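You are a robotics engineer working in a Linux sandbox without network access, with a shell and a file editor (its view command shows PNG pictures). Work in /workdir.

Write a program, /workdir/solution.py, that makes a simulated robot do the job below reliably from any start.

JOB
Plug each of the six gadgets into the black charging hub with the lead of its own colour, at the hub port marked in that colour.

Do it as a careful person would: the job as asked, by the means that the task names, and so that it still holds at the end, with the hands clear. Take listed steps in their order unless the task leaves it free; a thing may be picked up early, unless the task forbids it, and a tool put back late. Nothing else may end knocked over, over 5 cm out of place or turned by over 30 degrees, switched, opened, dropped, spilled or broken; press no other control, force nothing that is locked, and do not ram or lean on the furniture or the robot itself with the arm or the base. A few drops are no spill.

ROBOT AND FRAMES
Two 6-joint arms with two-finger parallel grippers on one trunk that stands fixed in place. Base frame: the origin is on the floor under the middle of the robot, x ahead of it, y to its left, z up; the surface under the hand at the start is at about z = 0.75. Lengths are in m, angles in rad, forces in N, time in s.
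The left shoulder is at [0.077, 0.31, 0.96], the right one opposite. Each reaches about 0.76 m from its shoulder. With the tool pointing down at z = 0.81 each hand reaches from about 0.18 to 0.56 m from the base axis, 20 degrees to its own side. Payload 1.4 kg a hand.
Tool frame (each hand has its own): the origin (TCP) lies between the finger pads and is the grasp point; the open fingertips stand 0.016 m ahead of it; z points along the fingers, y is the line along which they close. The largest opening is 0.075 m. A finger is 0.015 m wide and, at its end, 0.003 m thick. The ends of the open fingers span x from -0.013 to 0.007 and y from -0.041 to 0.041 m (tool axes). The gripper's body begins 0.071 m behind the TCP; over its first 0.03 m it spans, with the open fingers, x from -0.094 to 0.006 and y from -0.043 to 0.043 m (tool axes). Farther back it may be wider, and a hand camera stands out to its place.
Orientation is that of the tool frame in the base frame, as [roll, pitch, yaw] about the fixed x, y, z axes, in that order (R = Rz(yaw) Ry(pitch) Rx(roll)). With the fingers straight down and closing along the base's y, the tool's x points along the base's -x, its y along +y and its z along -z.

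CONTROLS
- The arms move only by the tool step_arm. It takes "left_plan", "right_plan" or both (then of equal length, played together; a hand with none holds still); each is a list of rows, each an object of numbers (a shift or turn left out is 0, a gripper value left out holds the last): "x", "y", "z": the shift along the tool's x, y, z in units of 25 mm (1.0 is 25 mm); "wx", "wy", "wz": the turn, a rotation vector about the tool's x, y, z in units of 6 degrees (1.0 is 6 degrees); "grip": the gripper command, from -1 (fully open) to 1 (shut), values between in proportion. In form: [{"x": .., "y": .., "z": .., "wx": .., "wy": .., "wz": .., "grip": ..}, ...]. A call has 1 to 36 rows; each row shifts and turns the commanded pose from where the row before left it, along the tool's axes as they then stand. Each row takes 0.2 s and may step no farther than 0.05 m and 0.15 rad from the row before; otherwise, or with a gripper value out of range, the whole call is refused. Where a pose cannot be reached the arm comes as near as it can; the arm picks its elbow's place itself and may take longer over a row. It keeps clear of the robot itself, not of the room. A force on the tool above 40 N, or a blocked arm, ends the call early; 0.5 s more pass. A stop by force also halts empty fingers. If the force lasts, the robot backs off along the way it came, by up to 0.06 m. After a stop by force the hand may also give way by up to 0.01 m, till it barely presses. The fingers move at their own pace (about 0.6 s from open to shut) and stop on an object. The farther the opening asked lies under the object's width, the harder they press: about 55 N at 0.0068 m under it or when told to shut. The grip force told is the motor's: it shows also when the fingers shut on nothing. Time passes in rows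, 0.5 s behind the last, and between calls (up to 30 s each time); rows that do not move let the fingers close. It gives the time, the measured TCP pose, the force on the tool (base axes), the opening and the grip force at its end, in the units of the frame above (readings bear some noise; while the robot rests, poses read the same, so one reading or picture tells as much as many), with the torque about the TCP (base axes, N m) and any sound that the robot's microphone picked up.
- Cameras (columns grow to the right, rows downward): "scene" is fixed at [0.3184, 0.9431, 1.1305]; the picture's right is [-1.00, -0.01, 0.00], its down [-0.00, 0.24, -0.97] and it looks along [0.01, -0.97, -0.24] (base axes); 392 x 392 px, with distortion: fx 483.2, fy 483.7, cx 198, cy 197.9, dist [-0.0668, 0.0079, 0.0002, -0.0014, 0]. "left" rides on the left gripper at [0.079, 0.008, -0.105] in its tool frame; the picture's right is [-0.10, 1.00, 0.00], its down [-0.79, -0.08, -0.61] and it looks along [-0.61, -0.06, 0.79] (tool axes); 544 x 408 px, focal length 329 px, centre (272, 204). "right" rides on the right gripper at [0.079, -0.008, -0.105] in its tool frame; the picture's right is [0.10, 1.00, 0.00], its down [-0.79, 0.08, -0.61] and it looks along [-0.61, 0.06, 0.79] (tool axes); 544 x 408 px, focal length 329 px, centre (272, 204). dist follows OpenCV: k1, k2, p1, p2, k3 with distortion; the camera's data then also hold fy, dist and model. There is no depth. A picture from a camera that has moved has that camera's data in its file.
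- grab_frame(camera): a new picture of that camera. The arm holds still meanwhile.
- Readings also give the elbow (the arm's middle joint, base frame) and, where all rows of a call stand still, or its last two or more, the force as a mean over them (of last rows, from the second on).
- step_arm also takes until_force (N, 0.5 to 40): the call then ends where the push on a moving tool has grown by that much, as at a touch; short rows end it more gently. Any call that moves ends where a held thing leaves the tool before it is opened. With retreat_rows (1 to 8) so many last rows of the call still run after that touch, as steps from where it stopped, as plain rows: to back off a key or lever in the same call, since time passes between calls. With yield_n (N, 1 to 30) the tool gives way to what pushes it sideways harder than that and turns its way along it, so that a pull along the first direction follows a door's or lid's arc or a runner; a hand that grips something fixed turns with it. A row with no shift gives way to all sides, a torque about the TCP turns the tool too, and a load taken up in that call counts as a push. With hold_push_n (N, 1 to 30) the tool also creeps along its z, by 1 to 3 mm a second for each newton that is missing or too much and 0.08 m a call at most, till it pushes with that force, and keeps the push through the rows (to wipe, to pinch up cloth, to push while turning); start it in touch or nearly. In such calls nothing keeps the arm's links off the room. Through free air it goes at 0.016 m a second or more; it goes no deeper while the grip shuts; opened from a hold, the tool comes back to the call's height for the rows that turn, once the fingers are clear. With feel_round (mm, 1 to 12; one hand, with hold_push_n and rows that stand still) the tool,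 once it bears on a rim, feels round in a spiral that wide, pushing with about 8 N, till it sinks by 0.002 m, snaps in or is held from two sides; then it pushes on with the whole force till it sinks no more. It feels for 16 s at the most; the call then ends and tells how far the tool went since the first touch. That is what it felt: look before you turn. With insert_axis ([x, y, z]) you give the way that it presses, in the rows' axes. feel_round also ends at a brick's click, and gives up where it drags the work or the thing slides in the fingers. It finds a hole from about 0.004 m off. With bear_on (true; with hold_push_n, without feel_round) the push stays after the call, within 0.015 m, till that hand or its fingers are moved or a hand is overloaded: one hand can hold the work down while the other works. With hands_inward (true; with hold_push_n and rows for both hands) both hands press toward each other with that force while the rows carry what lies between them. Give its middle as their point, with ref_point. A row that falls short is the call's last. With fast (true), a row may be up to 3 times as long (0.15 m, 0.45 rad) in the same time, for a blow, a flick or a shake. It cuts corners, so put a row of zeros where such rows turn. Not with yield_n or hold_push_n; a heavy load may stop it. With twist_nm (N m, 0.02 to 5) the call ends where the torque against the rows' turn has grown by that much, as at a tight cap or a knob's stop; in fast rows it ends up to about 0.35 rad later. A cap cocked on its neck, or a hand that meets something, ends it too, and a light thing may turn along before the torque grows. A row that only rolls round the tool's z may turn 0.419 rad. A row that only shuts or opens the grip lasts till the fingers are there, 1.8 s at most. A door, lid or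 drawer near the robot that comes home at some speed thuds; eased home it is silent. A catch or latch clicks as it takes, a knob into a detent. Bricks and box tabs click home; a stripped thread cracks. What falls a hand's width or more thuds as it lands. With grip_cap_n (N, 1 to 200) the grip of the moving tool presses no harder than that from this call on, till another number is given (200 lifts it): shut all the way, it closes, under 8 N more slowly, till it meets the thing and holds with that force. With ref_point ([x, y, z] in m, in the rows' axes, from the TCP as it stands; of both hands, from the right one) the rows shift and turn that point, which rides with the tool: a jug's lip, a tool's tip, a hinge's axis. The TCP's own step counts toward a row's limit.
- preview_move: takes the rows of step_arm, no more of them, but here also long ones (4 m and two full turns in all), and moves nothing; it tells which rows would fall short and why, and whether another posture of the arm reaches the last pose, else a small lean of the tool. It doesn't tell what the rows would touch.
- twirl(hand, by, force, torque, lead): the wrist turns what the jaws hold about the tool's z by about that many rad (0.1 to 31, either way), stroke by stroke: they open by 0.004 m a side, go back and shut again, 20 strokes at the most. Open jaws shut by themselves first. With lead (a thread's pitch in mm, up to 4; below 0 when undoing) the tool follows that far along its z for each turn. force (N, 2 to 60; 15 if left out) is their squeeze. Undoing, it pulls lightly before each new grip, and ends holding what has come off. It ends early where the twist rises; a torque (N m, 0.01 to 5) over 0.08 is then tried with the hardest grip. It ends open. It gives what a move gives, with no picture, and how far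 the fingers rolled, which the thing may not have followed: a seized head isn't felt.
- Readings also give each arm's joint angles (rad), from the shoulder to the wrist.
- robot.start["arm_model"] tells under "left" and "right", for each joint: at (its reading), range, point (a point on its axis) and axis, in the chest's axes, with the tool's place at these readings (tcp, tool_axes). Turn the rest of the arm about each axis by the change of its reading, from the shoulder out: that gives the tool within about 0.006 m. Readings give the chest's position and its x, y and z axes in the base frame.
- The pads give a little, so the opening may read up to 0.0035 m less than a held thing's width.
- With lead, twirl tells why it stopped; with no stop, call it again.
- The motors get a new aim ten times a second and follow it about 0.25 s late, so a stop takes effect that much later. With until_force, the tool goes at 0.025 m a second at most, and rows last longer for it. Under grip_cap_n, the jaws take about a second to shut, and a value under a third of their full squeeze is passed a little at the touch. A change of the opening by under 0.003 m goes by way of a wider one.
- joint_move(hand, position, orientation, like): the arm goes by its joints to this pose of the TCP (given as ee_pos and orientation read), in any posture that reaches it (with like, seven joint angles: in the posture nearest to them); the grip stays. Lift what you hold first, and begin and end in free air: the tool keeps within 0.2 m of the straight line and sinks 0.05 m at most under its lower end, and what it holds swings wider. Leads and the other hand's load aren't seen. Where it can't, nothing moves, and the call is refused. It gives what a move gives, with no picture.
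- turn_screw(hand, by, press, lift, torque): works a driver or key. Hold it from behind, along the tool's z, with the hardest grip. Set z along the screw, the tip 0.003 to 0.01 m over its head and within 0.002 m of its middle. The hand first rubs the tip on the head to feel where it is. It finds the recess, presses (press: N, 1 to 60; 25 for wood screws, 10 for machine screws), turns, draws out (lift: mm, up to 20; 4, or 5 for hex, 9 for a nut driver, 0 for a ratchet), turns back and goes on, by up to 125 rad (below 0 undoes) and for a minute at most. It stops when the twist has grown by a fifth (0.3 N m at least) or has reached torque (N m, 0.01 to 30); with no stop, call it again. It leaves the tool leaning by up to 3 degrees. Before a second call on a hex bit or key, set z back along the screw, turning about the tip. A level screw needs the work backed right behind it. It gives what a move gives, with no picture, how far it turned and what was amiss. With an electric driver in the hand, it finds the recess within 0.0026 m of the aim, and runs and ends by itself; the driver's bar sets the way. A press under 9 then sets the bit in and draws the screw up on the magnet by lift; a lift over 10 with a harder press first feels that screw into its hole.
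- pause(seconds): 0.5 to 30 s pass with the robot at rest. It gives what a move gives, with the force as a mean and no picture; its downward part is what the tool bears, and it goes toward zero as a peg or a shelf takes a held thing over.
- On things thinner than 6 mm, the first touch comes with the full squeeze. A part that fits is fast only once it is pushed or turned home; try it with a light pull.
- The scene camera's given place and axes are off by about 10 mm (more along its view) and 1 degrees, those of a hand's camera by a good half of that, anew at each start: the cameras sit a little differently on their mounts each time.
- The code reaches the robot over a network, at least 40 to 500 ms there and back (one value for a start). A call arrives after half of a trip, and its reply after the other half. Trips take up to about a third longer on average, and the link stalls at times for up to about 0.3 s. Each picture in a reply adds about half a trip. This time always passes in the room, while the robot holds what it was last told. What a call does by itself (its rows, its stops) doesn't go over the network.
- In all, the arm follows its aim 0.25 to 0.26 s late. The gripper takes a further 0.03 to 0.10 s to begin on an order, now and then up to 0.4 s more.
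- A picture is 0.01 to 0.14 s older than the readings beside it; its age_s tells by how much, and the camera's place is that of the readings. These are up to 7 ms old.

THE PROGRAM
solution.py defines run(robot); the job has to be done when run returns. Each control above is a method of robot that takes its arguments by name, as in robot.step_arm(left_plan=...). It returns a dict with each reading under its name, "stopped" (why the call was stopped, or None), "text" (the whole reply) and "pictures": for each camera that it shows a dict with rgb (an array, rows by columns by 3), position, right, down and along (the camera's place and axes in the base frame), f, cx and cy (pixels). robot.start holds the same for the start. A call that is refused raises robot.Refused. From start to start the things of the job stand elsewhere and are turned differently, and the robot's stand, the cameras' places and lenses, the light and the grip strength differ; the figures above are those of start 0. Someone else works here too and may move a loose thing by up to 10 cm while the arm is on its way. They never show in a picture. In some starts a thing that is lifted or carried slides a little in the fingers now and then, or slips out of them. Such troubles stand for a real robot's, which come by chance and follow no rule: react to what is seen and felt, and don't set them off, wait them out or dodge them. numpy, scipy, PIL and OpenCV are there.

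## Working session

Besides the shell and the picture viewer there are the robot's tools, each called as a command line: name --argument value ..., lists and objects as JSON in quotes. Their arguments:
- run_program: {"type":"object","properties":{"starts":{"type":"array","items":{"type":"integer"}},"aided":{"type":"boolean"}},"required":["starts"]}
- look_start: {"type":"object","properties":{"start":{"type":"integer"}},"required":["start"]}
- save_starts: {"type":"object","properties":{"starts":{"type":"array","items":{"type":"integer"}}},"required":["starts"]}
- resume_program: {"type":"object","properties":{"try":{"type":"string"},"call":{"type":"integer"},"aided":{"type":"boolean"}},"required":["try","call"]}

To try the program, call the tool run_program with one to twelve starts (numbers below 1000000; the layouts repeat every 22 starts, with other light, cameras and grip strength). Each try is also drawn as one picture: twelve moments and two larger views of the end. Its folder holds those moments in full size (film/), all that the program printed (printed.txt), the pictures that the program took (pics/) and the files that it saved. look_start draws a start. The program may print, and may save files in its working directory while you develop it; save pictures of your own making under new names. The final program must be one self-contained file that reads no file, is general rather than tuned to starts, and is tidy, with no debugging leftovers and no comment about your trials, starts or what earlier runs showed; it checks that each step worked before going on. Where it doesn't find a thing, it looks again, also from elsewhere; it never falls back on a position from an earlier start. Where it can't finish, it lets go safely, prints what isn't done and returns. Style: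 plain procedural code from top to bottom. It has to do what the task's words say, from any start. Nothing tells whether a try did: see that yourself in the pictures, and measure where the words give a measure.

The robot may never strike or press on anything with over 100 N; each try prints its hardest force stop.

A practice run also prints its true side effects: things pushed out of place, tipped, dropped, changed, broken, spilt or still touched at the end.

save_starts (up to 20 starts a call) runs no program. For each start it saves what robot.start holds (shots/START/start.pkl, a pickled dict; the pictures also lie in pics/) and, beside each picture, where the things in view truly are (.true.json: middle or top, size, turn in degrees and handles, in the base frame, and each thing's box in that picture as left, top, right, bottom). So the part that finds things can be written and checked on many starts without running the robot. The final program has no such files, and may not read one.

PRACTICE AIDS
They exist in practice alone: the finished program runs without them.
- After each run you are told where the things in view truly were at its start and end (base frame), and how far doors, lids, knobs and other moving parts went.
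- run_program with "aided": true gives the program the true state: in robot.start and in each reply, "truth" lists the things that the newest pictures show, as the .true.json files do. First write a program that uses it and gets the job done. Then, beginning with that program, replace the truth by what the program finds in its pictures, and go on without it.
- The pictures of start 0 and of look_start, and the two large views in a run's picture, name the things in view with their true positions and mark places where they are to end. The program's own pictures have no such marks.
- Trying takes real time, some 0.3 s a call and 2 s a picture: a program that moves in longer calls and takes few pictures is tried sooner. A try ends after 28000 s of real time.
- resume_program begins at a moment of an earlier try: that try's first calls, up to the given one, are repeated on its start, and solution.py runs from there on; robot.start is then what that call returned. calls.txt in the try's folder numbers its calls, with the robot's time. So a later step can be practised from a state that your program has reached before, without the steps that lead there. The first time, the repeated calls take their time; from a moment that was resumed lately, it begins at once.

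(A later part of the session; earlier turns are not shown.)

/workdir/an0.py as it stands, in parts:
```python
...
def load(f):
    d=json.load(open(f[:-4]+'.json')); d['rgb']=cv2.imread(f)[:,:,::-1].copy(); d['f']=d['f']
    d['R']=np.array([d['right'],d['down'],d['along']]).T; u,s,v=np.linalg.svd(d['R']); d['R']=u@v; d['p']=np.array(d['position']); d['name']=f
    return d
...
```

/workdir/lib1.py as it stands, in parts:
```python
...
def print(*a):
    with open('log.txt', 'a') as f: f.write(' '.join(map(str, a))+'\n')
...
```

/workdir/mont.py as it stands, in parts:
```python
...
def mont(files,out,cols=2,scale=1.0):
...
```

run_program --starts '[396,397,398,399,400,402,403,405,410,411,416,417]' --aided false

```text
start 396: the program ran to its end; ended at 1102 s after 532 calls; force stops 0; side effects: none; picture: runs/025_start396/film.png
truly, at the start (base frame, m): blue lead middle [0.338, -0.072, 0.766]; blue usb plug middle [0.452, -0.096, 0.768], turned -89.0 degrees; blue small plug middle [0.452, -0.046, 0.768], turned -89.0 degrees; red lead middle [0.34, -0.293, 0.766]; red usb plug middle [0.454, -0.316, 0.768], turned -89.0 degrees; red small plug middle [0.453, -0.266, 0.768], turned -89.0 degrees; green lead middle [0.335, 0.257, 0.766]; green usb plug middle [0.449, 0.234, 0.768], turned -89.0 degrees; green small plug middle [0.449, 0.284, 0.768], turned -89.0 degrees; yellow lead middle [0.337, 0.037, 0.766]; yellow usb plug middle [0.451, 0.064, 0.768], turned -89.0 degrees; yellow small plug middle [0.45, 0.014, 0.768], turned -89.0 degrees; purple lead middle [0.335, 0.147, 0.766]; purple usb plug middle [0.45, 0.174, 0.768], turned -89.0 degrees; purple small plug middle [0.45, 0.124, 0.768], turned -89.0 degrees; white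 lead middle [0.339, -0.183, 0.766]
truly, at the end (base frame, m): blue lead middle [0.406, 0.157, 0.786]; blue usb plug middle [0.502, 0.033, 0.801], turned -90.0 degrees; blue small plug middle [0.499, 0.283, 0.801], turned -90.0 degrees; red lead middle [0.392, 0.14, 0.781]; red usb plug middle [0.502, 0.066, 0.801], turned -90.0 degrees; red small plug middle [0.498, 0.21, 0.801], turned -93.0 degrees; green lead middle [0.395, 0.05, 0.782]; green usb plug middle [0.503, -0.033, 0.801], turned -89.0 degrees; green small plug middle [0.5, 0.133, 0.801], turned -89.0 degrees; yellow lead middle [0.397, -0.085, 0.783]; yellow usb plug middle [0.503, 0.0, 0.801], turned -89.0 degrees; yellow small plug middle [0.503, -0.165, 0.801], turned -90.0 degrees; purple lead middle [0.395, -0.17, 0.782]; purple usb plug middle [0.504, -0.099, 0.801], turned -89.0 degrees; purple small plug middle [0.504, -0.24, 0.801], turned -90.0 degrees; white lead middle [0.411, -0.191, 0.782]

start 397: the program ran to its end; ended at 829 s after 534 calls; force stops 0; side effects: none; picture: runs/025_start397/film.png
truly, at the start (base frame, m): blue lead middle [0.307, -0.114, 0.766]; blue usb plug middle [0.421, -0.136, 0.768], turned -89.0 degrees; blue small plug middle [0.42, -0.086, 0.768], turned -89.0 degrees; red lead middle [0.312, -0.334, 0.766]; red usb plug middle [0.427, -0.356, 0.768], turned -89.0 degrees; red small plug middle [0.424, -0.306, 0.768], turned -89.0 degrees; green lead middle [0.298, 0.216, 0.766]; green usb plug middle [0.413, 0.194, 0.768], turned -89.0 degrees; green small plug middle [0.412, 0.244, 0.768], turned -89.0 degrees; yellow lead middle [0.304, -0.004, 0.766]; yellow usb plug middle [0.417, 0.024, 0.768], turned -89.0 degrees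; yellow small plug middle [0.417, -0.026, 0.768], turned -89.0 degrees; purple lead middle [0.301, 0.106, 0.766]; purple usb plug middle [0.414, 0.134, 0.768], turned -89.0 degrees; purple small plug middle [0.416, 0.084, 0.768], turned -89.0 degrees; white lead middle [0.309, -0.224, 0.766]
truly, at the end (base frame, m): blue lead middle [0.372, 0.118, 0.786]; blue usb plug middle [0.469, -0.006, 0.8], turned -88.0 degrees; blue small plug middle [0.462, 0.245, 0.801], turned -89.0 degrees; red lead middle [0.358, 0.097, 0.781]; red usb plug middle [0.468, 0.028, 0.801], turned -89.0 degrees; red small plug middle [0.463, 0.171, 0.801], turned -89.0 degrees; green lead middle [0.362, 0.01, 0.782]; green usb plug middle [0.471, -0.071, 0.801], turned -89.0 degrees; green small plug middle [0.465, 0.096, 0.801], turned -88.0 degrees; yellow lead middle [0.365, -0.125, 0.782]; yellow usb plug middle [0.47, -0.038, 0.801], turned -88.0 degrees; yellow small plug middle [0.473, -0.204, 0.801], turned -89.0 degrees; purple lead middle [0.364, -0.211, 0.782]; purple usb plug middle [0.472, -0.138, 0.801], turned -87.0 degrees; purple small plug middle [0.475, -0.28, 0.801], turned -89.0 degrees; white lead middle [0.38, -0.234, 0.782]

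start 398: the program ran to its end; ended at 964 s after 541 calls; force stops 0; side effects: none; picture: runs/025_start398/film.png
truly, at the start (base frame, m): blue lead middle [0.303, -0.125, 0.766]; blue usb plug middle [0.418, -0.146, 0.768], turned -88.0 degrees; blue small plug middle [0.417, -0.096, 0.768], turned -88.0 degrees; red lead middle [0.311, -0.345, 0.766]; red usb plug middle [0.426, -0.366, 0.768], turned -88.0 degrees; red small plug middle [0.423, -0.316, 0.768], turned -88.0 degrees; green lead middle [0.292, 0.205, 0.766]; green usb plug middle [0.407, 0.184, 0.768], turned -88.0 degrees; green small plug middle [0.406, 0.234, 0.768], turned -88.0 degrees; yellow lead middle [0.299, -0.015, 0.766]; yellow usb plug middle [0.413, 0.014, 0.768], turned -88.0 degrees; yellow small plug middle [0.413, -0.036, 0.768], turned -88.0 degrees; purple lead middle [0.296, 0.095, 0.766]; purple usb plug middle [0.409, 0.124, 0.768], turned -88.0 degrees; purple small plug middle [0.411, 0.074, 0.768], turned -88.0 degrees; white lead middle [0.307, -0.235, 0.766]
truly, at the end (base frame, m): blue lead middle [0.366, 0.107, 0.786]; blue usb plug middle [0.465, -0.015, 0.801], turned -89.0 degrees; blue small plug middle [0.456, 0.235, 0.801], turned -88.0 degrees; red lead middle [0.353, 0.086, 0.781]; red usb plug middle [0.464, 0.018, 0.801], turned -88.0 degrees; red small plug middle [0.458, 0.161, 0.801], turned -88.0 degrees; green lead middle [0.358, 0.0, 0.781]; green usb plug middle [0.467, -0.081, 0.801], turned -88.0 degrees; green small plug middle [0.46, 0.087, 0.801], turned -88.0 degrees; yellow lead middle [0.362, -0.136, 0.782]; yellow usb plug middle [0.466, -0.048, 0.801], turned -88.0 degrees; yellow small plug middle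 [0.47, -0.214, 0.801], turned -88.0 degrees; purple lead middle [0.363, -0.221, 0.782]; purple usb plug middle [0.47, -0.147, 0.801], turned -88.0 degrees; purple small plug middle [0.474, -0.289, 0.801], turned -88.0 degrees; white lead middle [0.379, -0.242, 0.782]

start 399: the program ran to its end; ended at 2154 s after 1370 calls; force stops 0; side effects: none; picture: runs/025_start399/film.png
truly, at the start (base frame, m): blue lead middle [0.363, 0.041, 0.766]; blue usb plug middle [0.477, 0.016, 0.768], turned -90.0 degrees; blue small plug middle [0.477, 0.066, 0.768], turned -90.0 degrees; red lead middle [0.364, -0.179, 0.766]; red usb plug middle [0.479, -0.204, 0.768], turned -90.0 degrees; red small plug middle [0.477, -0.154, 0.768], turned -90.0 degrees; green lead middle [0.361, 0.371, 0.766]; green usb plug middle [0.476, 0.346, 0.768], turned -90.0 degrees; green small plug middle [0.476, 0.396, 0.768], turned -90.0 degrees; yellow lead middle [0.362, 0.151, 0.766]; yellow usb plug middle [0.477, 0.176, 0.768], turned -90.0 degrees; yellow small plug middle [0.476, 0.126, 0.768], turned -90.0 degrees; purple lead middle [0.362, 0.261, 0.766]; purple usb plug middle [0.476, 0.286, 0.768], turned -90.0 degrees; purple small plug middle [0.476, 0.236, 0.768], turned -90.0 degrees; white lead middle [0.363, -0.069, 0.766]
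truly, at the end (base frame, m): blue lead middle [0.432, 0.269, 0.786]; blue usb plug middle [0.527, 0.146, 0.801], turned -90.0 degrees; blue small plug middle [0.525, 0.395, 0.801], turned -89.0 degrees; red lead middle [0.419, 0.25, 0.781]; red usb plug middle [0.527, 0.179, 0.801], turned -89.0 degrees; red small plug middle [0.526, 0.321, 0.801], turned -90.0 degrees; green lead middle [0.394, 0.26, 0.774]; green usb plug middle [0.461, 0.186, 0.768], turned -106.0 degrees; green small plug middle [0.526, 0.246, 0.801], turned -90.0 degrees; yellow lead middle [0.421, 0.028, 0.783]; yellow usb plug middle [0.528, 0.113, 0.801], turned -89.0 degrees; yellow small plug middle [0.527, -0.053, 0.801], turned -90.0 degrees; purple lead middle [0.419, -0.058, 0.782]; purple usb plug middle [0.529, 0.014, 0.801], turned -89.0 degrees; purple small plug middle [0.527, -0.129, 0.801], turned -90.0 degrees; white lead middle [0.435, -0.078, 0.782]
Not done: the green lead isn't plugged into the hub.

start 400: the program ran to its end; ended at 889 s after 518 calls; force stops 0; side effects: none; picture: runs/025_start400/film.png
truly, at the start (base frame, m): blue lead middle [0.339, -0.019, 0.766]; blue usb plug middle [0.453, -0.041, 0.768], turned -89.0 degrees; blue small plug middle [0.453, 0.009, 0.768], turned -89.0 degrees; red lead middle [0.344, -0.239, 0.766]; red usb plug middle [0.459, -0.261, 0.768], turned -89.0 degrees; red small plug middle [0.456, -0.211, 0.768], turned -89.0 degrees; green lead middle [0.331, 0.311, 0.766]; green usb plug middle [0.446, 0.289, 0.768], turned -89.0 degrees; green small plug middle [0.445, 0.339, 0.768], turned -89.0 degrees; yellow lead middle [0.336, 0.091, 0.766]; yellow usb plug middle [0.45, 0.119, 0.768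], turned -89.0 degrees; yellow small plug middle [0.45, 0.069, 0.768], turned -89.0 degrees; purple lead middle [0.333, 0.201, 0.766]; purple usb plug middle [0.447, 0.229, 0.768], turned -89.0 degrees; purple small plug middle [0.449, 0.179, 0.768], turned -89.0 degrees; white lead middle [0.341, -0.129, 0.766]
truly, at the end (base frame, m): blue lead middle [0.404, 0.212, 0.786]; blue usb plug middle [0.501, 0.089, 0.8], turned -89.0 degrees; blue small plug middle [0.495, 0.34, 0.801], turned -89.0 degrees; red lead middle [0.39, 0.192, 0.781]; red usb plug middle [0.5, 0.122, 0.8], turned -90.0 degrees; red small plug middle [0.495, 0.265, 0.801], turned -89.0 degrees; green lead middle [0.394, 0.105, 0.782]; green usb plug middle [0.503, 0.024, 0.801], turned -90.0 degrees; green small plug middle [0.499, 0.189, 0.801], turned -89.0 degrees; yellow lead middle [0.397, -0.031, 0.782]; yellow usb plug middle [0.502, 0.056, 0.801], turned -88.0 degrees; yellow small plug middle [0.505, -0.11, 0.801], turned -89.0 degrees; purple lead middle [0.397, -0.117, 0.782]; purple usb plug middle [0.504, -0.043, 0.801], turned -87.0 degrees; purple small plug middle [0.508, -0.184, 0.801], turned -89.0 degrees; white lead middle [0.413, -0.137, 0.782]

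start 402: the program ran to its end; ended at 1009 s after 542 calls; force stops 0; side effects: none; picture: runs/025_start402/film.png
truly, at the start (base frame, m): blue lead middle [0.31, 0.026, 0.766]; blue usb plug middle [0.424, 0.002, 0.768], turned -90.0 degrees; blue small plug middle [0.424, 0.052, 0.768], turned -90.0 degrees; red lead middle [0.311, -0.194, 0.766]; red usb plug middle [0.425, -0.218, 0.768], turned -90.0 degrees; red small plug middle [0.424, -0.168, 0.768], turned -90.0 degrees; green lead middle [0.307, 0.356, 0.766]; green usb plug middle [0.422, 0.332, 0.768], turned -90.0 degrees; green small plug middle [0.422, 0.382, 0.768], turned -90.0 degrees; yellow lead middle [0.309, 0.136, 0.766]; yellow usb plug middle [0.423, 0.162, 0.768], turned -90.0 degrees; yellow small plug middle [0.422, 0.112, 0.768], turned -90.0 degrees; purple lead middle [0.308, 0.246, 0.766]; purple usb plug middle [0.422, 0.272, 0.768], turned -90.0 degrees; purple small plug middle [0.423, 0.222, 0.768], turned -90.0 degrees; white lead middle [0.31, -0.084, 0.766]
truly, at the end (base frame, m): blue lead middle [0.379, 0.257, 0.786]; blue usb plug middle [0.474, 0.132, 0.8], turned -90.0 degrees; blue small plug middle [0.472, 0.383, 0.801], turned -90.0 degrees; red lead middle [0.365, 0.236, 0.781]; red usb plug middle [0.474, 0.165, 0.801], turned -90.0 degrees; red small plug middle [0.472, 0.308, 0.801], turned -90.0 degrees; green lead middle [0.367, 0.149, 0.782]; green small plug middle [0.472, 0.233, 0.801], turned -89.0 degrees; yellow lead middle [0.368, 0.014, 0.782]; purple lead middle [0.366, -0.071, 0.782]; purple small plug middle [0.475, -0.142, 0.801], turned -90.0 degrees; white lead middle [0.382, -0.092, 0.782]; white small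 plug middle [0.475, -0.217, 0.801], turned -90.0 degrees; blue battery pack middle [0.523, 0.383, 0.799], turned -90.0 degrees; folded teal t-shirt middle [0.505, -0.498, 0.781], turned -89.0 degrees; red speaker middle [0.525, 0.308, 0.807], turned -90.0 degrees

start 403: the program ran to its end; ended at 949 s after 530 calls; force stops 0; side effects: none; picture: runs/025_start403/film.png
truly, at the start (base frame, m): blue lead middle [0.293, -0.116, 0.766]; blue usb plug middle [0.407, -0.141, 0.768], turned -90.0 degrees; blue small plug middle [0.407, -0.091, 0.768], turned -90.0 degrees; red lead middle [0.294, -0.337, 0.766]; red usb plug middle [0.408, -0.361, 0.768], turned -90.0 degrees; red small plug middle [0.407, -0.311, 0.768], turned -90.0 degrees; green lead middle [0.292, 0.214, 0.766]; green usb plug middle [0.406, 0.189, 0.768], turned -90.0 degrees; green small plug middle [0.406, 0.239, 0.768], turned -90.0 degrees; yellow lead middle [0.292, -0.006, 0.766]; yellow usb plug middle [0.407, 0.019, 0.768], turned -90.0 degrees; yellow small plug middle [0.406, -0.031, 0.768], turned -90.0 degrees; purple lead middle [0.292, 0.104, 0.766]; purple usb plug middle [0.406, 0.129, 0.768], turned -90.0 degrees; purple small plug middle [0.407, 0.079, 0.768], turned -90.0 degrees; white lead middle [0.293, -0.226, 0.766]
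truly, at the end (base frame, m): blue lead middle [0.363, 0.114, 0.786]; blue usb plug middle [0.458, -0.011, 0.8], turned -90.0 degrees; blue small plug middle [0.456, 0.24, 0.801], turned -90.0 degrees; red lead middle [0.349, 0.093, 0.781]; red usb plug middle [0.458, 0.021, 0.801], turned -90.0 degrees; red small plug middle [0.456, 0.165, 0.801], turned -90.0 degrees; green lead middle [0.351, 0.007, 0.781]; green usb plug middle [0.458, -0.077, 0.8], turned -90.0 degrees; green small plug middle [0.456, 0.09, 0.801], turned -90.0 degrees; yellow lead middle [0.351, -0.129, 0.782]; yellow usb plug middle [0.458, -0.045, 0.801], turned -89.0 degrees; yellow small plug middle [0.457, -0.21, 0.801], turned -90.0 degrees; purple lead middle [0.349, -0.214, 0.782]; purple usb plug middle [0.458, -0.144, 0.801], turned -89.0 degrees; purple small plug middle [0.458, -0.286, 0.801], turned -90.0 degrees; white lead middle [0.365, -0.235, 0.782]

start 405: the program ran to its end; ended at 1051 s after 683 calls; force stops 0; side effects: none; picture: runs/025_start405/film.png
truly, at the start (base frame, m): blue lead middle [0.343, 0.038, 0.766]; blue usb plug middle [0.457, 0.016, 0.768], turned -89.0 degrees; blue small plug middle [0.456, 0.066, 0.768], turned -89.0 degrees; red lead middle [0.348, -0.182, 0.766]; red usb plug middle [0.463, -0.204, 0.768], turned -89.0 degrees; red small plug middle [0.46, -0.154, 0.768], turned -89.0 degrees; green lead middle [0.335, 0.368, 0.766]; green usb plug middle [0.45, 0.346, 0.768], turned -89.0 degrees; green small plug middle [0.449, 0.396, 0.768], turned -89.0 degrees; yellow lead middle [0.34, 0.148, 0.766]; yellow usb plug middle [0.454, 0.176, 0.768], turned -89.0 degrees; yellow small plug middle [0.454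, 0.126, 0.768], turned -89.0 degrees; purple lead middle [0.337, 0.258, 0.766]; purple usb plug middle [0.451, 0.286, 0.768], turned -89.0 degrees; purple small plug middle [0.452, 0.236, 0.768], turned -89.0 degrees; white lead middle [0.345, -0.072, 0.766]
truly, at the end (base frame, m): blue lead middle [0.413, 0.257, 0.783]; blue usb plug middle [0.505, 0.147, 0.8], turned -89.0 degrees; blue small plug middle [0.499, 0.398, 0.801], turned -89.0 degrees; red lead middle [0.399, 0.234, 0.777]; red usb plug middle [0.503, 0.179, 0.8], turned -87.0 degrees; red small plug middle [0.5, 0.322, 0.801], turned -88.0 degrees; green lead middle [0.409, 0.195, 0.782]; green usb plug middle [0.506, 0.081, 0.8], turned -90.0 degrees; green small plug middle [0.502, 0.247, 0.801], turned -89.0 degrees; yellow lead middle [0.401, 0.027, 0.781]; yellow usb plug middle [0.506, 0.114, 0.8], turned -88.0 degrees; yellow small plug middle [0.508, -0.052, 0.801], turned -89.0 degrees; purple lead middle [0.401, -0.059, 0.782]; purple usb plug middle [0.508, 0.015, 0.801], turned -88.0 degrees; purple small plug middle [0.511, -0.128, 0.801], turned -89.0 degrees; white lead middle [0.417, -0.079, 0.782]

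start 410: the program ran to its end; ended at 897 s after 525 calls; force stops 0; side effects: none; picture: runs/025_start410/film.png
truly, at the start (base frame, m): blue lead middle [0.301, 0.033, 0.766]; blue usb plug middle [0.416, 0.011, 0.768], turned -89.0 degrees; blue small plug middle [0.415, 0.061, 0.768], turned -89.0 degrees; red lead middle [0.306, -0.187, 0.766]; red usb plug middle [0.421, -0.209, 0.768], turned -89.0 degrees; red small plug middle [0.419, -0.159, 0.768], turned -89.0 degrees; green lead middle [0.293, 0.363, 0.766]; green usb plug middle [0.408, 0.34, 0.768], turned -89.0 degrees; green small plug middle [0.407, 0.39, 0.768], turned -89.0 degrees; yellow lead middle [0.298, 0.143, 0.766]; yellow usb plug middle [0.412, 0.17, 0.768], turned -89.0 degrees; yellow small plug middle [0.412, 0.12, 0.768], turned -89.0 degrees; purple lead middle [0.296, 0.253, 0.766]; purple usb plug middle [0.41, 0.28, 0.768], turned -89.0 degrees; purple small plug middle [0.411, 0.23, 0.768], turned -89.0 degrees; white lead middle [0.304, -0.077, 0.766]
truly, at the end (base frame, m): blue lead middle [0.367, 0.264, 0.785]; blue usb plug middle [0.464, 0.141, 0.8], turned -89.0 degrees; blue small plug middle [0.457, 0.393, 0.801], turned -89.0 degrees; red lead middle [0.353, 0.243, 0.781]; red usb plug middle [0.463, 0.174, 0.801], turned -89.0 degrees; red small plug middle [0.458, 0.317, 0.801], turned -89.0 degrees; green lead middle [0.357, 0.157, 0.782]; green usb plug middle [0.466, 0.075, 0.801], turned -89.0 degrees; green small plug middle [0.462, 0.242, 0.801], turned -89.0 degrees; yellow lead middle [0.36, 0.021, 0.782]; yellow usb plug middle [0.465, 0.108, 0.801], turned -88.0 degrees; purple lead middle [0.359, -0.064, 0.782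]; purple usb plug middle [0.467, 0.009, 0.801], turned -88.0 degrees; purple small plug middle [0.469, -0.133, 0.801], turned -89.0 degrees; white lead middle [0.376, -0.085, 0.782]; white usb plug middle [0.466, 0.042, 0.801], turned -88.0 degrees

start 411: the program ran to its end; ended at 847 s after 514 calls; force stops 0; side effects: none; picture: runs/025_start411/film.png
truly, at the start (base frame, m): blue lead middle [0.366, -0.108, 0.766]; blue usb plug middle [0.479, -0.138, 0.768], turned -93.0 degrees; blue small plug middle [0.481, -0.088, 0.768], turned -93.0 degrees; red lead middle [0.356, -0.328, 0.766]; red usb plug middle [0.469, -0.358, 0.768], turned -93.0 degrees; red small plug middle [0.47, -0.308, 0.768], turned -93.0 degrees; green lead middle [0.38, 0.222, 0.766]; green usb plug middle [0.493, 0.192, 0.768], turned -93.0 degrees; green small plug middle [0.496, 0.242, 0.768], turned -93.0 degrees; yellow lead middle [0.37, 0.002, 0.766]; yellow usb plug middle [0.486, 0.022, 0.768], turned -93.0 degrees; yellow small plug middle [0.482, -0.028, 0.768], turned -93.0 degrees; purple lead middle [0.375, 0.112, 0.766]; purple usb plug middle [0.491, 0.132, 0.768], turned -93.0 degrees; purple small plug middle [0.489, 0.082, 0.768], turned -93.0 degrees; white lead middle [0.36, -0.218, 0.766]
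truly, at the end (base frame, m): blue lead middle [0.447, 0.119, 0.786]; blue usb plug middle [0.535, -0.011, 0.801], turned -93.0 degrees; blue small plug middle [0.546, 0.24, 0.801], turned -93.0 degrees; red lead middle [0.431, 0.099, 0.781]; red usb plug middle [0.537, 0.022, 0.801], turned -93.0 degrees; red small plug middle [0.541, 0.165, 0.801], turned -93.0 degrees; green lead middle [0.429, 0.012, 0.782]; green usb plug middle [0.532, -0.077, 0.801], turned -93.0 degrees; green small plug middle [0.539, 0.09, 0.801], turned -93.0 degrees; yellow lead middle [0.424, -0.124, 0.782]; yellow small plug middle [0.525, -0.21, 0.801], turned -93.0 degrees; purple lead middle [0.417, -0.209, 0.782]; purple usb plug middle [0.529, -0.143, 0.801], turned -92.0 degrees; purple small plug middle [0.522, -0.284, 0.801], turned -93.0 degrees; white lead middle [0.432, -0.23, 0.782]; white usb plug middle [0.531, -0.11, 0.801], turned -92.0 degrees

start 416: the program ran to its end; ended at 977 s after 525 calls; force stops 0; side effects: none; picture: runs/025_start416/film.png
truly, at the start (base frame, m): blue lead middle [0.312, -0.076, 0.766]; blue usb plug middle [0.427, -0.095, 0.768], turned -87.0 degrees; blue small plug middle [0.425, -0.045, 0.768], turned -87.0 degrees; red lead middle [0.324, -0.296, 0.766]; red usb plug middle [0.44, -0.315, 0.768], turned -87.0 degrees; red small plug middle [0.435, -0.265, 0.768], turned -87.0 degrees; green lead middle [0.293, 0.253, 0.766]; green usb plug middle [0.409, 0.234, 0.768], turned -87.0 degrees; green small plug middle [0.406, 0.284, 0.768], turned -87.0 degrees; yellow lead middle [0.305, 0.033, 0.766]; yellow usb plug middle [0.418, 0.065, 0.768], turned -87.0 degrees; yellow small plug middle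 [0.42, 0.015, 0.768], turned -87.0 degrees; purple lead middle [0.299, 0.143, 0.766]; purple usb plug middle [0.412, 0.175, 0.768], turned -87.0 degrees; purple small plug middle [0.415, 0.125, 0.768], turned -87.0 degrees; white lead middle [0.318, -0.186, 0.766]
truly, at the end (base frame, m): blue lead middle [0.37, 0.157, 0.785]; blue usb plug middle [0.471, 0.037, 0.8], turned -87.0 degrees; blue small plug middle [0.456, 0.288, 0.801], turned -87.0 degrees; red lead middle [0.357, 0.136, 0.781]; red usb plug middle [0.469, 0.07, 0.801], turned -87.0 degrees; red small plug middle [0.46, 0.212, 0.801], turned -87.0 degrees; green lead middle [0.363, 0.049, 0.782]; green usb plug middle [0.475, -0.029, 0.801], turned -87.0 degrees; green small plug middle [0.465, 0.138, 0.801], turned -87.0 degrees; yellow lead middle [0.371, -0.086, 0.782]; yellow usb plug middle [0.473, 0.004, 0.801], turned -86.0 degrees; yellow small plug middle [0.481, -0.162, 0.801], turned -87.0 degrees; purple lead middle [0.373, -0.171, 0.782]; purple usb plug middle [0.478, -0.095, 0.801], turned -86.0 degrees; purple small plug middle [0.485, -0.237, 0.801], turned -87.0 degrees; white lead middle [0.39, -0.191, 0.782]

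start 417: the program ran to its end; ended at 1102 s after 561 calls; force stops 0; side effects: none; picture: runs/025_start417/film.png
truly, at the start (base frame, m): blue lead middle [0.358, -0.126, 0.766]; blue usb plug middle [0.473, -0.147, 0.768], turned -88.0 degrees; blue small plug middle [0.471, -0.097, 0.768], turned -88.0 degrees; red lead middle [0.364, -0.346, 0.766]; red usb plug middle [0.48, -0.367, 0.768], turned -88.0 degrees; red small plug middle [0.477, -0.317, 0.768], turned -88.0 degrees; green lead middle [0.348, 0.204, 0.766]; green usb plug middle [0.463, 0.183, 0.768], turned -88.0 degrees; green small plug middle [0.461, 0.233, 0.768], turned -88.0 degrees; yellow lead middle [0.354, -0.016, 0.766]; yellow usb plug middle [0.468, 0.013, 0.768], turned -88.0 degrees; yellow small plug middle [0.468, -0.037, 0.768], turned -88.0 degrees; purple lead middle [0.351, 0.094, 0.766]; purple usb plug middle [0.464, 0.123, 0.768], turned -88.0 degrees; purple small plug middle [0.466, 0.073, 0.768], turned -88.0 degrees; white lead middle [0.361, -0.236, 0.766]
truly, at the end (base frame, m): blue lead middle [0.422, 0.107, 0.786]; blue usb plug middle [0.52, -0.016, 0.801], turned -88.0 degrees; blue small plug middle [0.512, 0.236, 0.801], turned -88.0 degrees; red lead middle [0.408, 0.086, 0.781]; red usb plug middle [0.519, 0.017, 0.801], turned -88.0 degrees; red small plug middle [0.513, 0.159, 0.801], turned -88.0 degrees; green lead middle [0.412, -0.001, 0.782]; green usb plug middle [0.522, -0.082, 0.801], turned -88.0 degrees; green small plug middle [0.516, 0.086, 0.801], turned -88.0 degrees; yellow lead middle [0.416, -0.138, 0.782]; yellow usb plug middle [0.52, -0.049, 0.801], turned -86.0 degrees; yellow small plug middle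 [0.524, -0.216, 0.801], turned -88.0 degrees; purple lead middle [0.417, -0.222, 0.782]; purple usb plug middle [0.524, -0.148, 0.801], turned -88.0 degrees; purple small plug middle [0.527, -0.291, 0.801], turned -89.0 degrees; white lead middle [0.433, -0.242, 0.782]
```

```bash
cd /workdir && ls runs/025_start399 && ls runs/025_start399/pics | grep png | wc -l && sed -n 1,175p runs/025_start399/calls.txt | cut -c1-150 | awk 'NR>55' && cat mont.py
```

```text
calls.txt
film
film.png
pics
printed.txt
solution.py
522
56 105.5 s step_arm
57 105.7 s grab_frame
58 109.4 s step_arm
59 111.8 s step_arm
60 112.0 s grab_frame
61 114.9 s step_arm
62 115.0 s grab_frame
63 121.7 s step_arm
64 121.9 s grab_frame
65 124.8 s step_arm
66 125.0 s grab_frame
67 127.0 s step_arm
68 128.4 s step_arm
69 129.5 s step_arm
70 131.2 s step_arm
71 131.3 s grab_frame
72 134.3 s step_arm
73 136.0 s step_arm
74 137.0 s step_arm
75 138.7 s step_arm
76 140.6 s step_arm
77 140.8 s grab_frame
78 143.9 s step_arm
79 144.1 s grab_frame
80 147.0 s step_arm
81 147.2 s grab_frame
82 149.0 s step_arm
83 150.6 s step_arm
84 151.7 s step_arm
85 153.3 s step_arm
86 153.5 s grab_frame
87 156.5 s step_arm
88 158.0 s step_arm
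89 159.3 s step_arm
90 160.3 s step_arm
91 161.8 s step_arm
92 163.7 s step_arm
93 163.8 s grab_frame
94 168.2 s step_arm
95 168.3 s grab_frame
96 171.1 s step_arm
97 171.3 s grab_frame
98 173.2 s step_arm
99 175.1 s step_arm
100 176.2 s step_arm
101 178.0 s step_arm
102 178.1 s grab_frame
103 181.1 s step_arm
104 182.6 s step_arm
105 183.6 s step_arm
106 185.3 s step_arm
107 187.2 s step_arm
108 187.3 s grab_frame
109 190.4 s step_arm
110 190.5 s grab_frame
111 193.7 s step_arm
112 193.8 s grab_frame
113 195.6 s step_arm
114 197.2 s step_arm
115 198.2 s step_arm
116 199.9 s step_arm
117 200.1 s grab_frame
118 202.1 s step_arm
119 204.1 s step_arm
120 205.1 s step_arm
121 206.8 s step_arm
122 208.6 s step_arm
123 208.8 s grab_frame
124 211.2 s step_arm
125 211.4 s grab_frame
126 213.1 s step_arm
127 214.9 s step_arm
128 216.0 s step_arm
129 217.8 s step_arm
130 218.0 s grab_frame
131 220.5 s step_arm
132 220.7 s grab_frame
133 222.7 s step_arm
134 222.8 s grab_frame
135 224.9 s step_arm
136 226.2 s step_arm
137 228.8 s step_arm
138 230.3 s step_arm
139 232.2 s step_arm
140 235.3 s step_arm
141 237.6 s step_arm
142 239.9 s step_arm
143 241.0 s step_arm
144 242.6 s step_arm
145 245.7 s step_arm
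146 245.9 s grab_frame
147 248.8 s step_arm
148 249.0 s grab_frame
149 250.8 s step_arm
150 252.4 s step_arm
151 253.6 s step_arm
152 255.4 s step_arm
153 255.6 s grab_frame
154 259.1 s step_arm
155 260.8 s step_arm
156 261.9 s step_arm
157 263.6 s step_arm
158 265.5 s step_arm
159 265.6 s grab_frame
160 269.6 s step_arm
161 269.7 s grab_frame
162 273.6 s step_arm
163 273.7 s grab_frame
164 275.4 s step_arm
165 276.8 s step_arm
166 277.9 s step_arm
167 279.8 s step_arm
168 279.9 s grab_frame
169 283.5 s step_arm
170 285.2 s step_arm
171 286.3 s step_arm
172 287.9 s step_arm
173 289.8 s step_arm
174 289.9 s grab_frame
175 293.3 s step_arm
import sys,cv2,numpy as np
def mont(files,out,cols=2,scale=1.0):
    ims=[cv2.imread(f) if isinstance(f,str) else f for f in files]
    ims=[cv2.resize(i,None,fx=scale,fy=scale,interpolation=cv2.INTER_CUBIC if scale>1 else cv2.INTER_AREA) for i in ims]
    h=max(i.shape[0] for i in ims);w=max(i.shape[1] for i in ims)
    rows=(len(ims)+cols-1)//cols
    M=np.zeros((rows*h,cols*w,3),np.uint8)
    for k,i in enumerate(ims):
        M[k//cols*h:k//cols*h+i.shape[0],k%cols*w:k%cols*w+i.shape[1]]=i
    cv2.imwrite(out,M)
if __name__=='__main__':
    mont(sys.argv[4:],sys.argv[1],int(sys.argv[2]),float(sys.argv[3]))
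```

View /workdir/runs/025_start399/film.png

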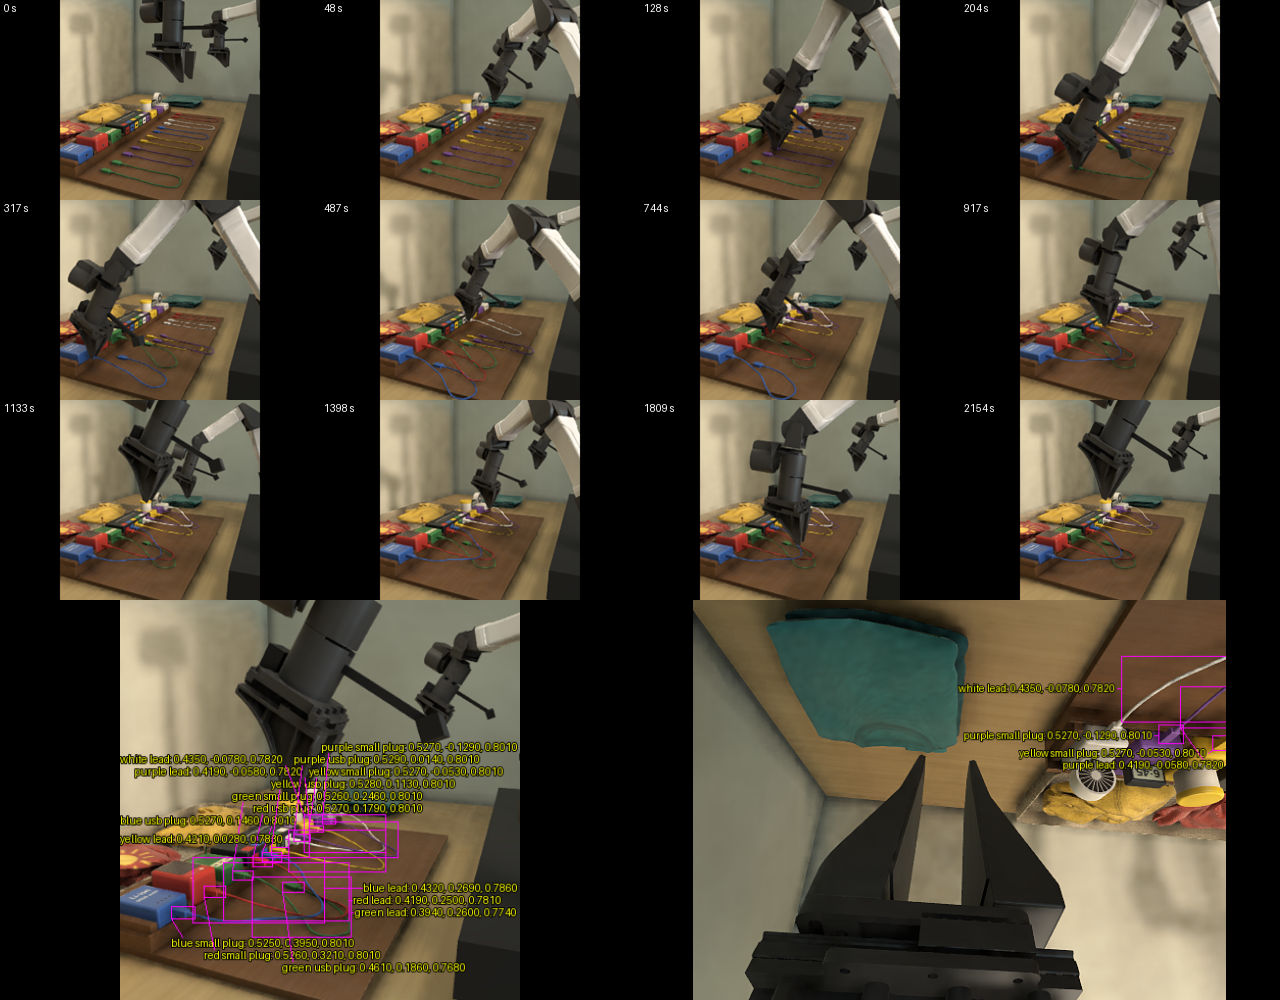

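```bash
cd /workdir && python3 - <<'E'
import glob,json,os,numpy as np
for run in ('025_start399','025_start405'):
    fs=sorted(glob.glob('runs/%s/pics/*.json'%run),key=lambda f:int(os.path.basename(f).split('_')[0]))
    fs=[f for f in fs if 'true' not in f]
    print(run)
    out=[]
    for f in fs[115:175]:
        d=json.load(open(f)); out.append('%s %s'%(os.path.basename(f)[:5],np.round(np.array(d['position'])*1000).astype(int)))
    print(' | '.join(out))
E
```

```text
025_start399
483_l [347 298 853] | 485_l [360 212 897] | 487_l [331 184 861] | 500_l [278 218 913] | 502_l [333 236 852] | 504_l [300 188 916] | 506_l [327 234 849] | 508_l [294 190 916] | 510_l [328 234 850] | 512_l [295 189 916] | 514_l [328 235 848] | 516_l [297 190 917] | 518_l [329 234 850] | 520_l [295 189 917] | 522_l [326 235 849] | 525_l [296 190 916] | 527_l [328 235 849] | 529_l [296 191 916] | 531_l [327 235 850] | 533_l [296 189 917] | 535_l [328 236 849] | 537_l [297 190 916] | 539_l [326 234 848] | 541_l [294 190 918] | 543_l [329 234 850] | 545_l [297 190 917] | 547_l [326 235 850] | 549_l [296 190 916] | 551_l [328 235 850] | 553_l [296 190 918] | 556_l [327 235 849] | 558_l [296 188 918] | 560_l [326 233 848] | 562_l [296 191 917] | 564_l [327 235 849] | 566_l [298 190 919] | 568_l [325 233 848] | 570_l [298 192 916] | 572_l [327 234 848] | 574_l [297 189 919] | 576_l [326 234 850] | 578_l [297 190 916] | 580_l [299 366 913] | 582_l [332 366 848] | 587_l [342 363 855] | 590_l [362 179 898] | 592_l [334 151 862] | 607_r [ 329 -170  934] | 610_l [332  13 937] | 612_l [327 188 936] | 614_l [326 360 941] | 616_l [317 377 951] | 619_l [314 264 949] | 621_l [321 155 951] | 623_l [320  45 951] | 626_r [322 -74 949] | 628_r [ 316 -188  950] | 631_l [243 372 970] | 633_l [242 263 973] | 635_l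 [247 154 972]
025_start405
500_l [319 302 847] | 505_l [318 297 850] | 507_l [332 204 897] | 509_l [304 177 860] | 522_l [248 208 910] | 524_l [336 216 848] | 526_l [301 166 914] | 528_l [332 219 848] | 530_l [297 168 914] | 532_l [333 218 848] | 534_l [298 168 913] | 536_l [333 220 848] | 539_l [298 166 913] | 541_l [334 219 848] | 543_l [298 168 915] | 545_l [331 219 848] | 547_l [298 168 914] | 549_l [333 219 847] | 551_l [299 166 914] | 553_l [333 219 846] | 555_l [298 165 916] | 557_l [332 220 848] | 559_l [297 168 913] | 561_l [333 219 848] | 563_l [299 167 915] | 565_l [331 219 848] | 567_l [298 167 915] | 570_l [332 218 847] | 572_l [297 167 912] | 574_l [333 220 848] | 576_l [296 167 914] | 578_l [333 218 848] | 580_l [298 167 914] | 582_l [333 219 847] | 584_l [298 167 915] | 586_l [331 220 847] | 588_l [296 168 915] | 590_l [332 219 846] | 592_l [298 167 914] | 594_l [332 218 847] | 596_l [298 168 915] | 598_l [332 218 847] | 600_l [297 166 913] | 603_l [272 365 911] | 605_l [307 365 847] | 610_l [312 366 851] | 612_l [332 171 897] | 614_l [332 185 896] | 616_l [307 143 860] | 629_r [ 313 -180  937] | 633_l [301   0 938] | 635_l [298 182 936] | 637_l [295 358 936] | 639_l [286 374 947] | 641_l [286 260 945] | 643_l [289 146 947] | 645_l [290  35 948] | 648_r [301 -85 949] | 650_r [ 301 -200  949] | 653_l [209 372 962]
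```

```bash
cd /workdir && python3 - <<'E'
import cv2
from mont import mont
ims=[cv2.imread('runs/%s/pics/%s_left.png'%a)[::-1,::-1].copy() for a in (('025_start399',504),('025_start399',506),('025_start405',526),('025_start405',528))]
mont(ims,'v/p.png',2,1.3)
E
```

```text
(no output)
```

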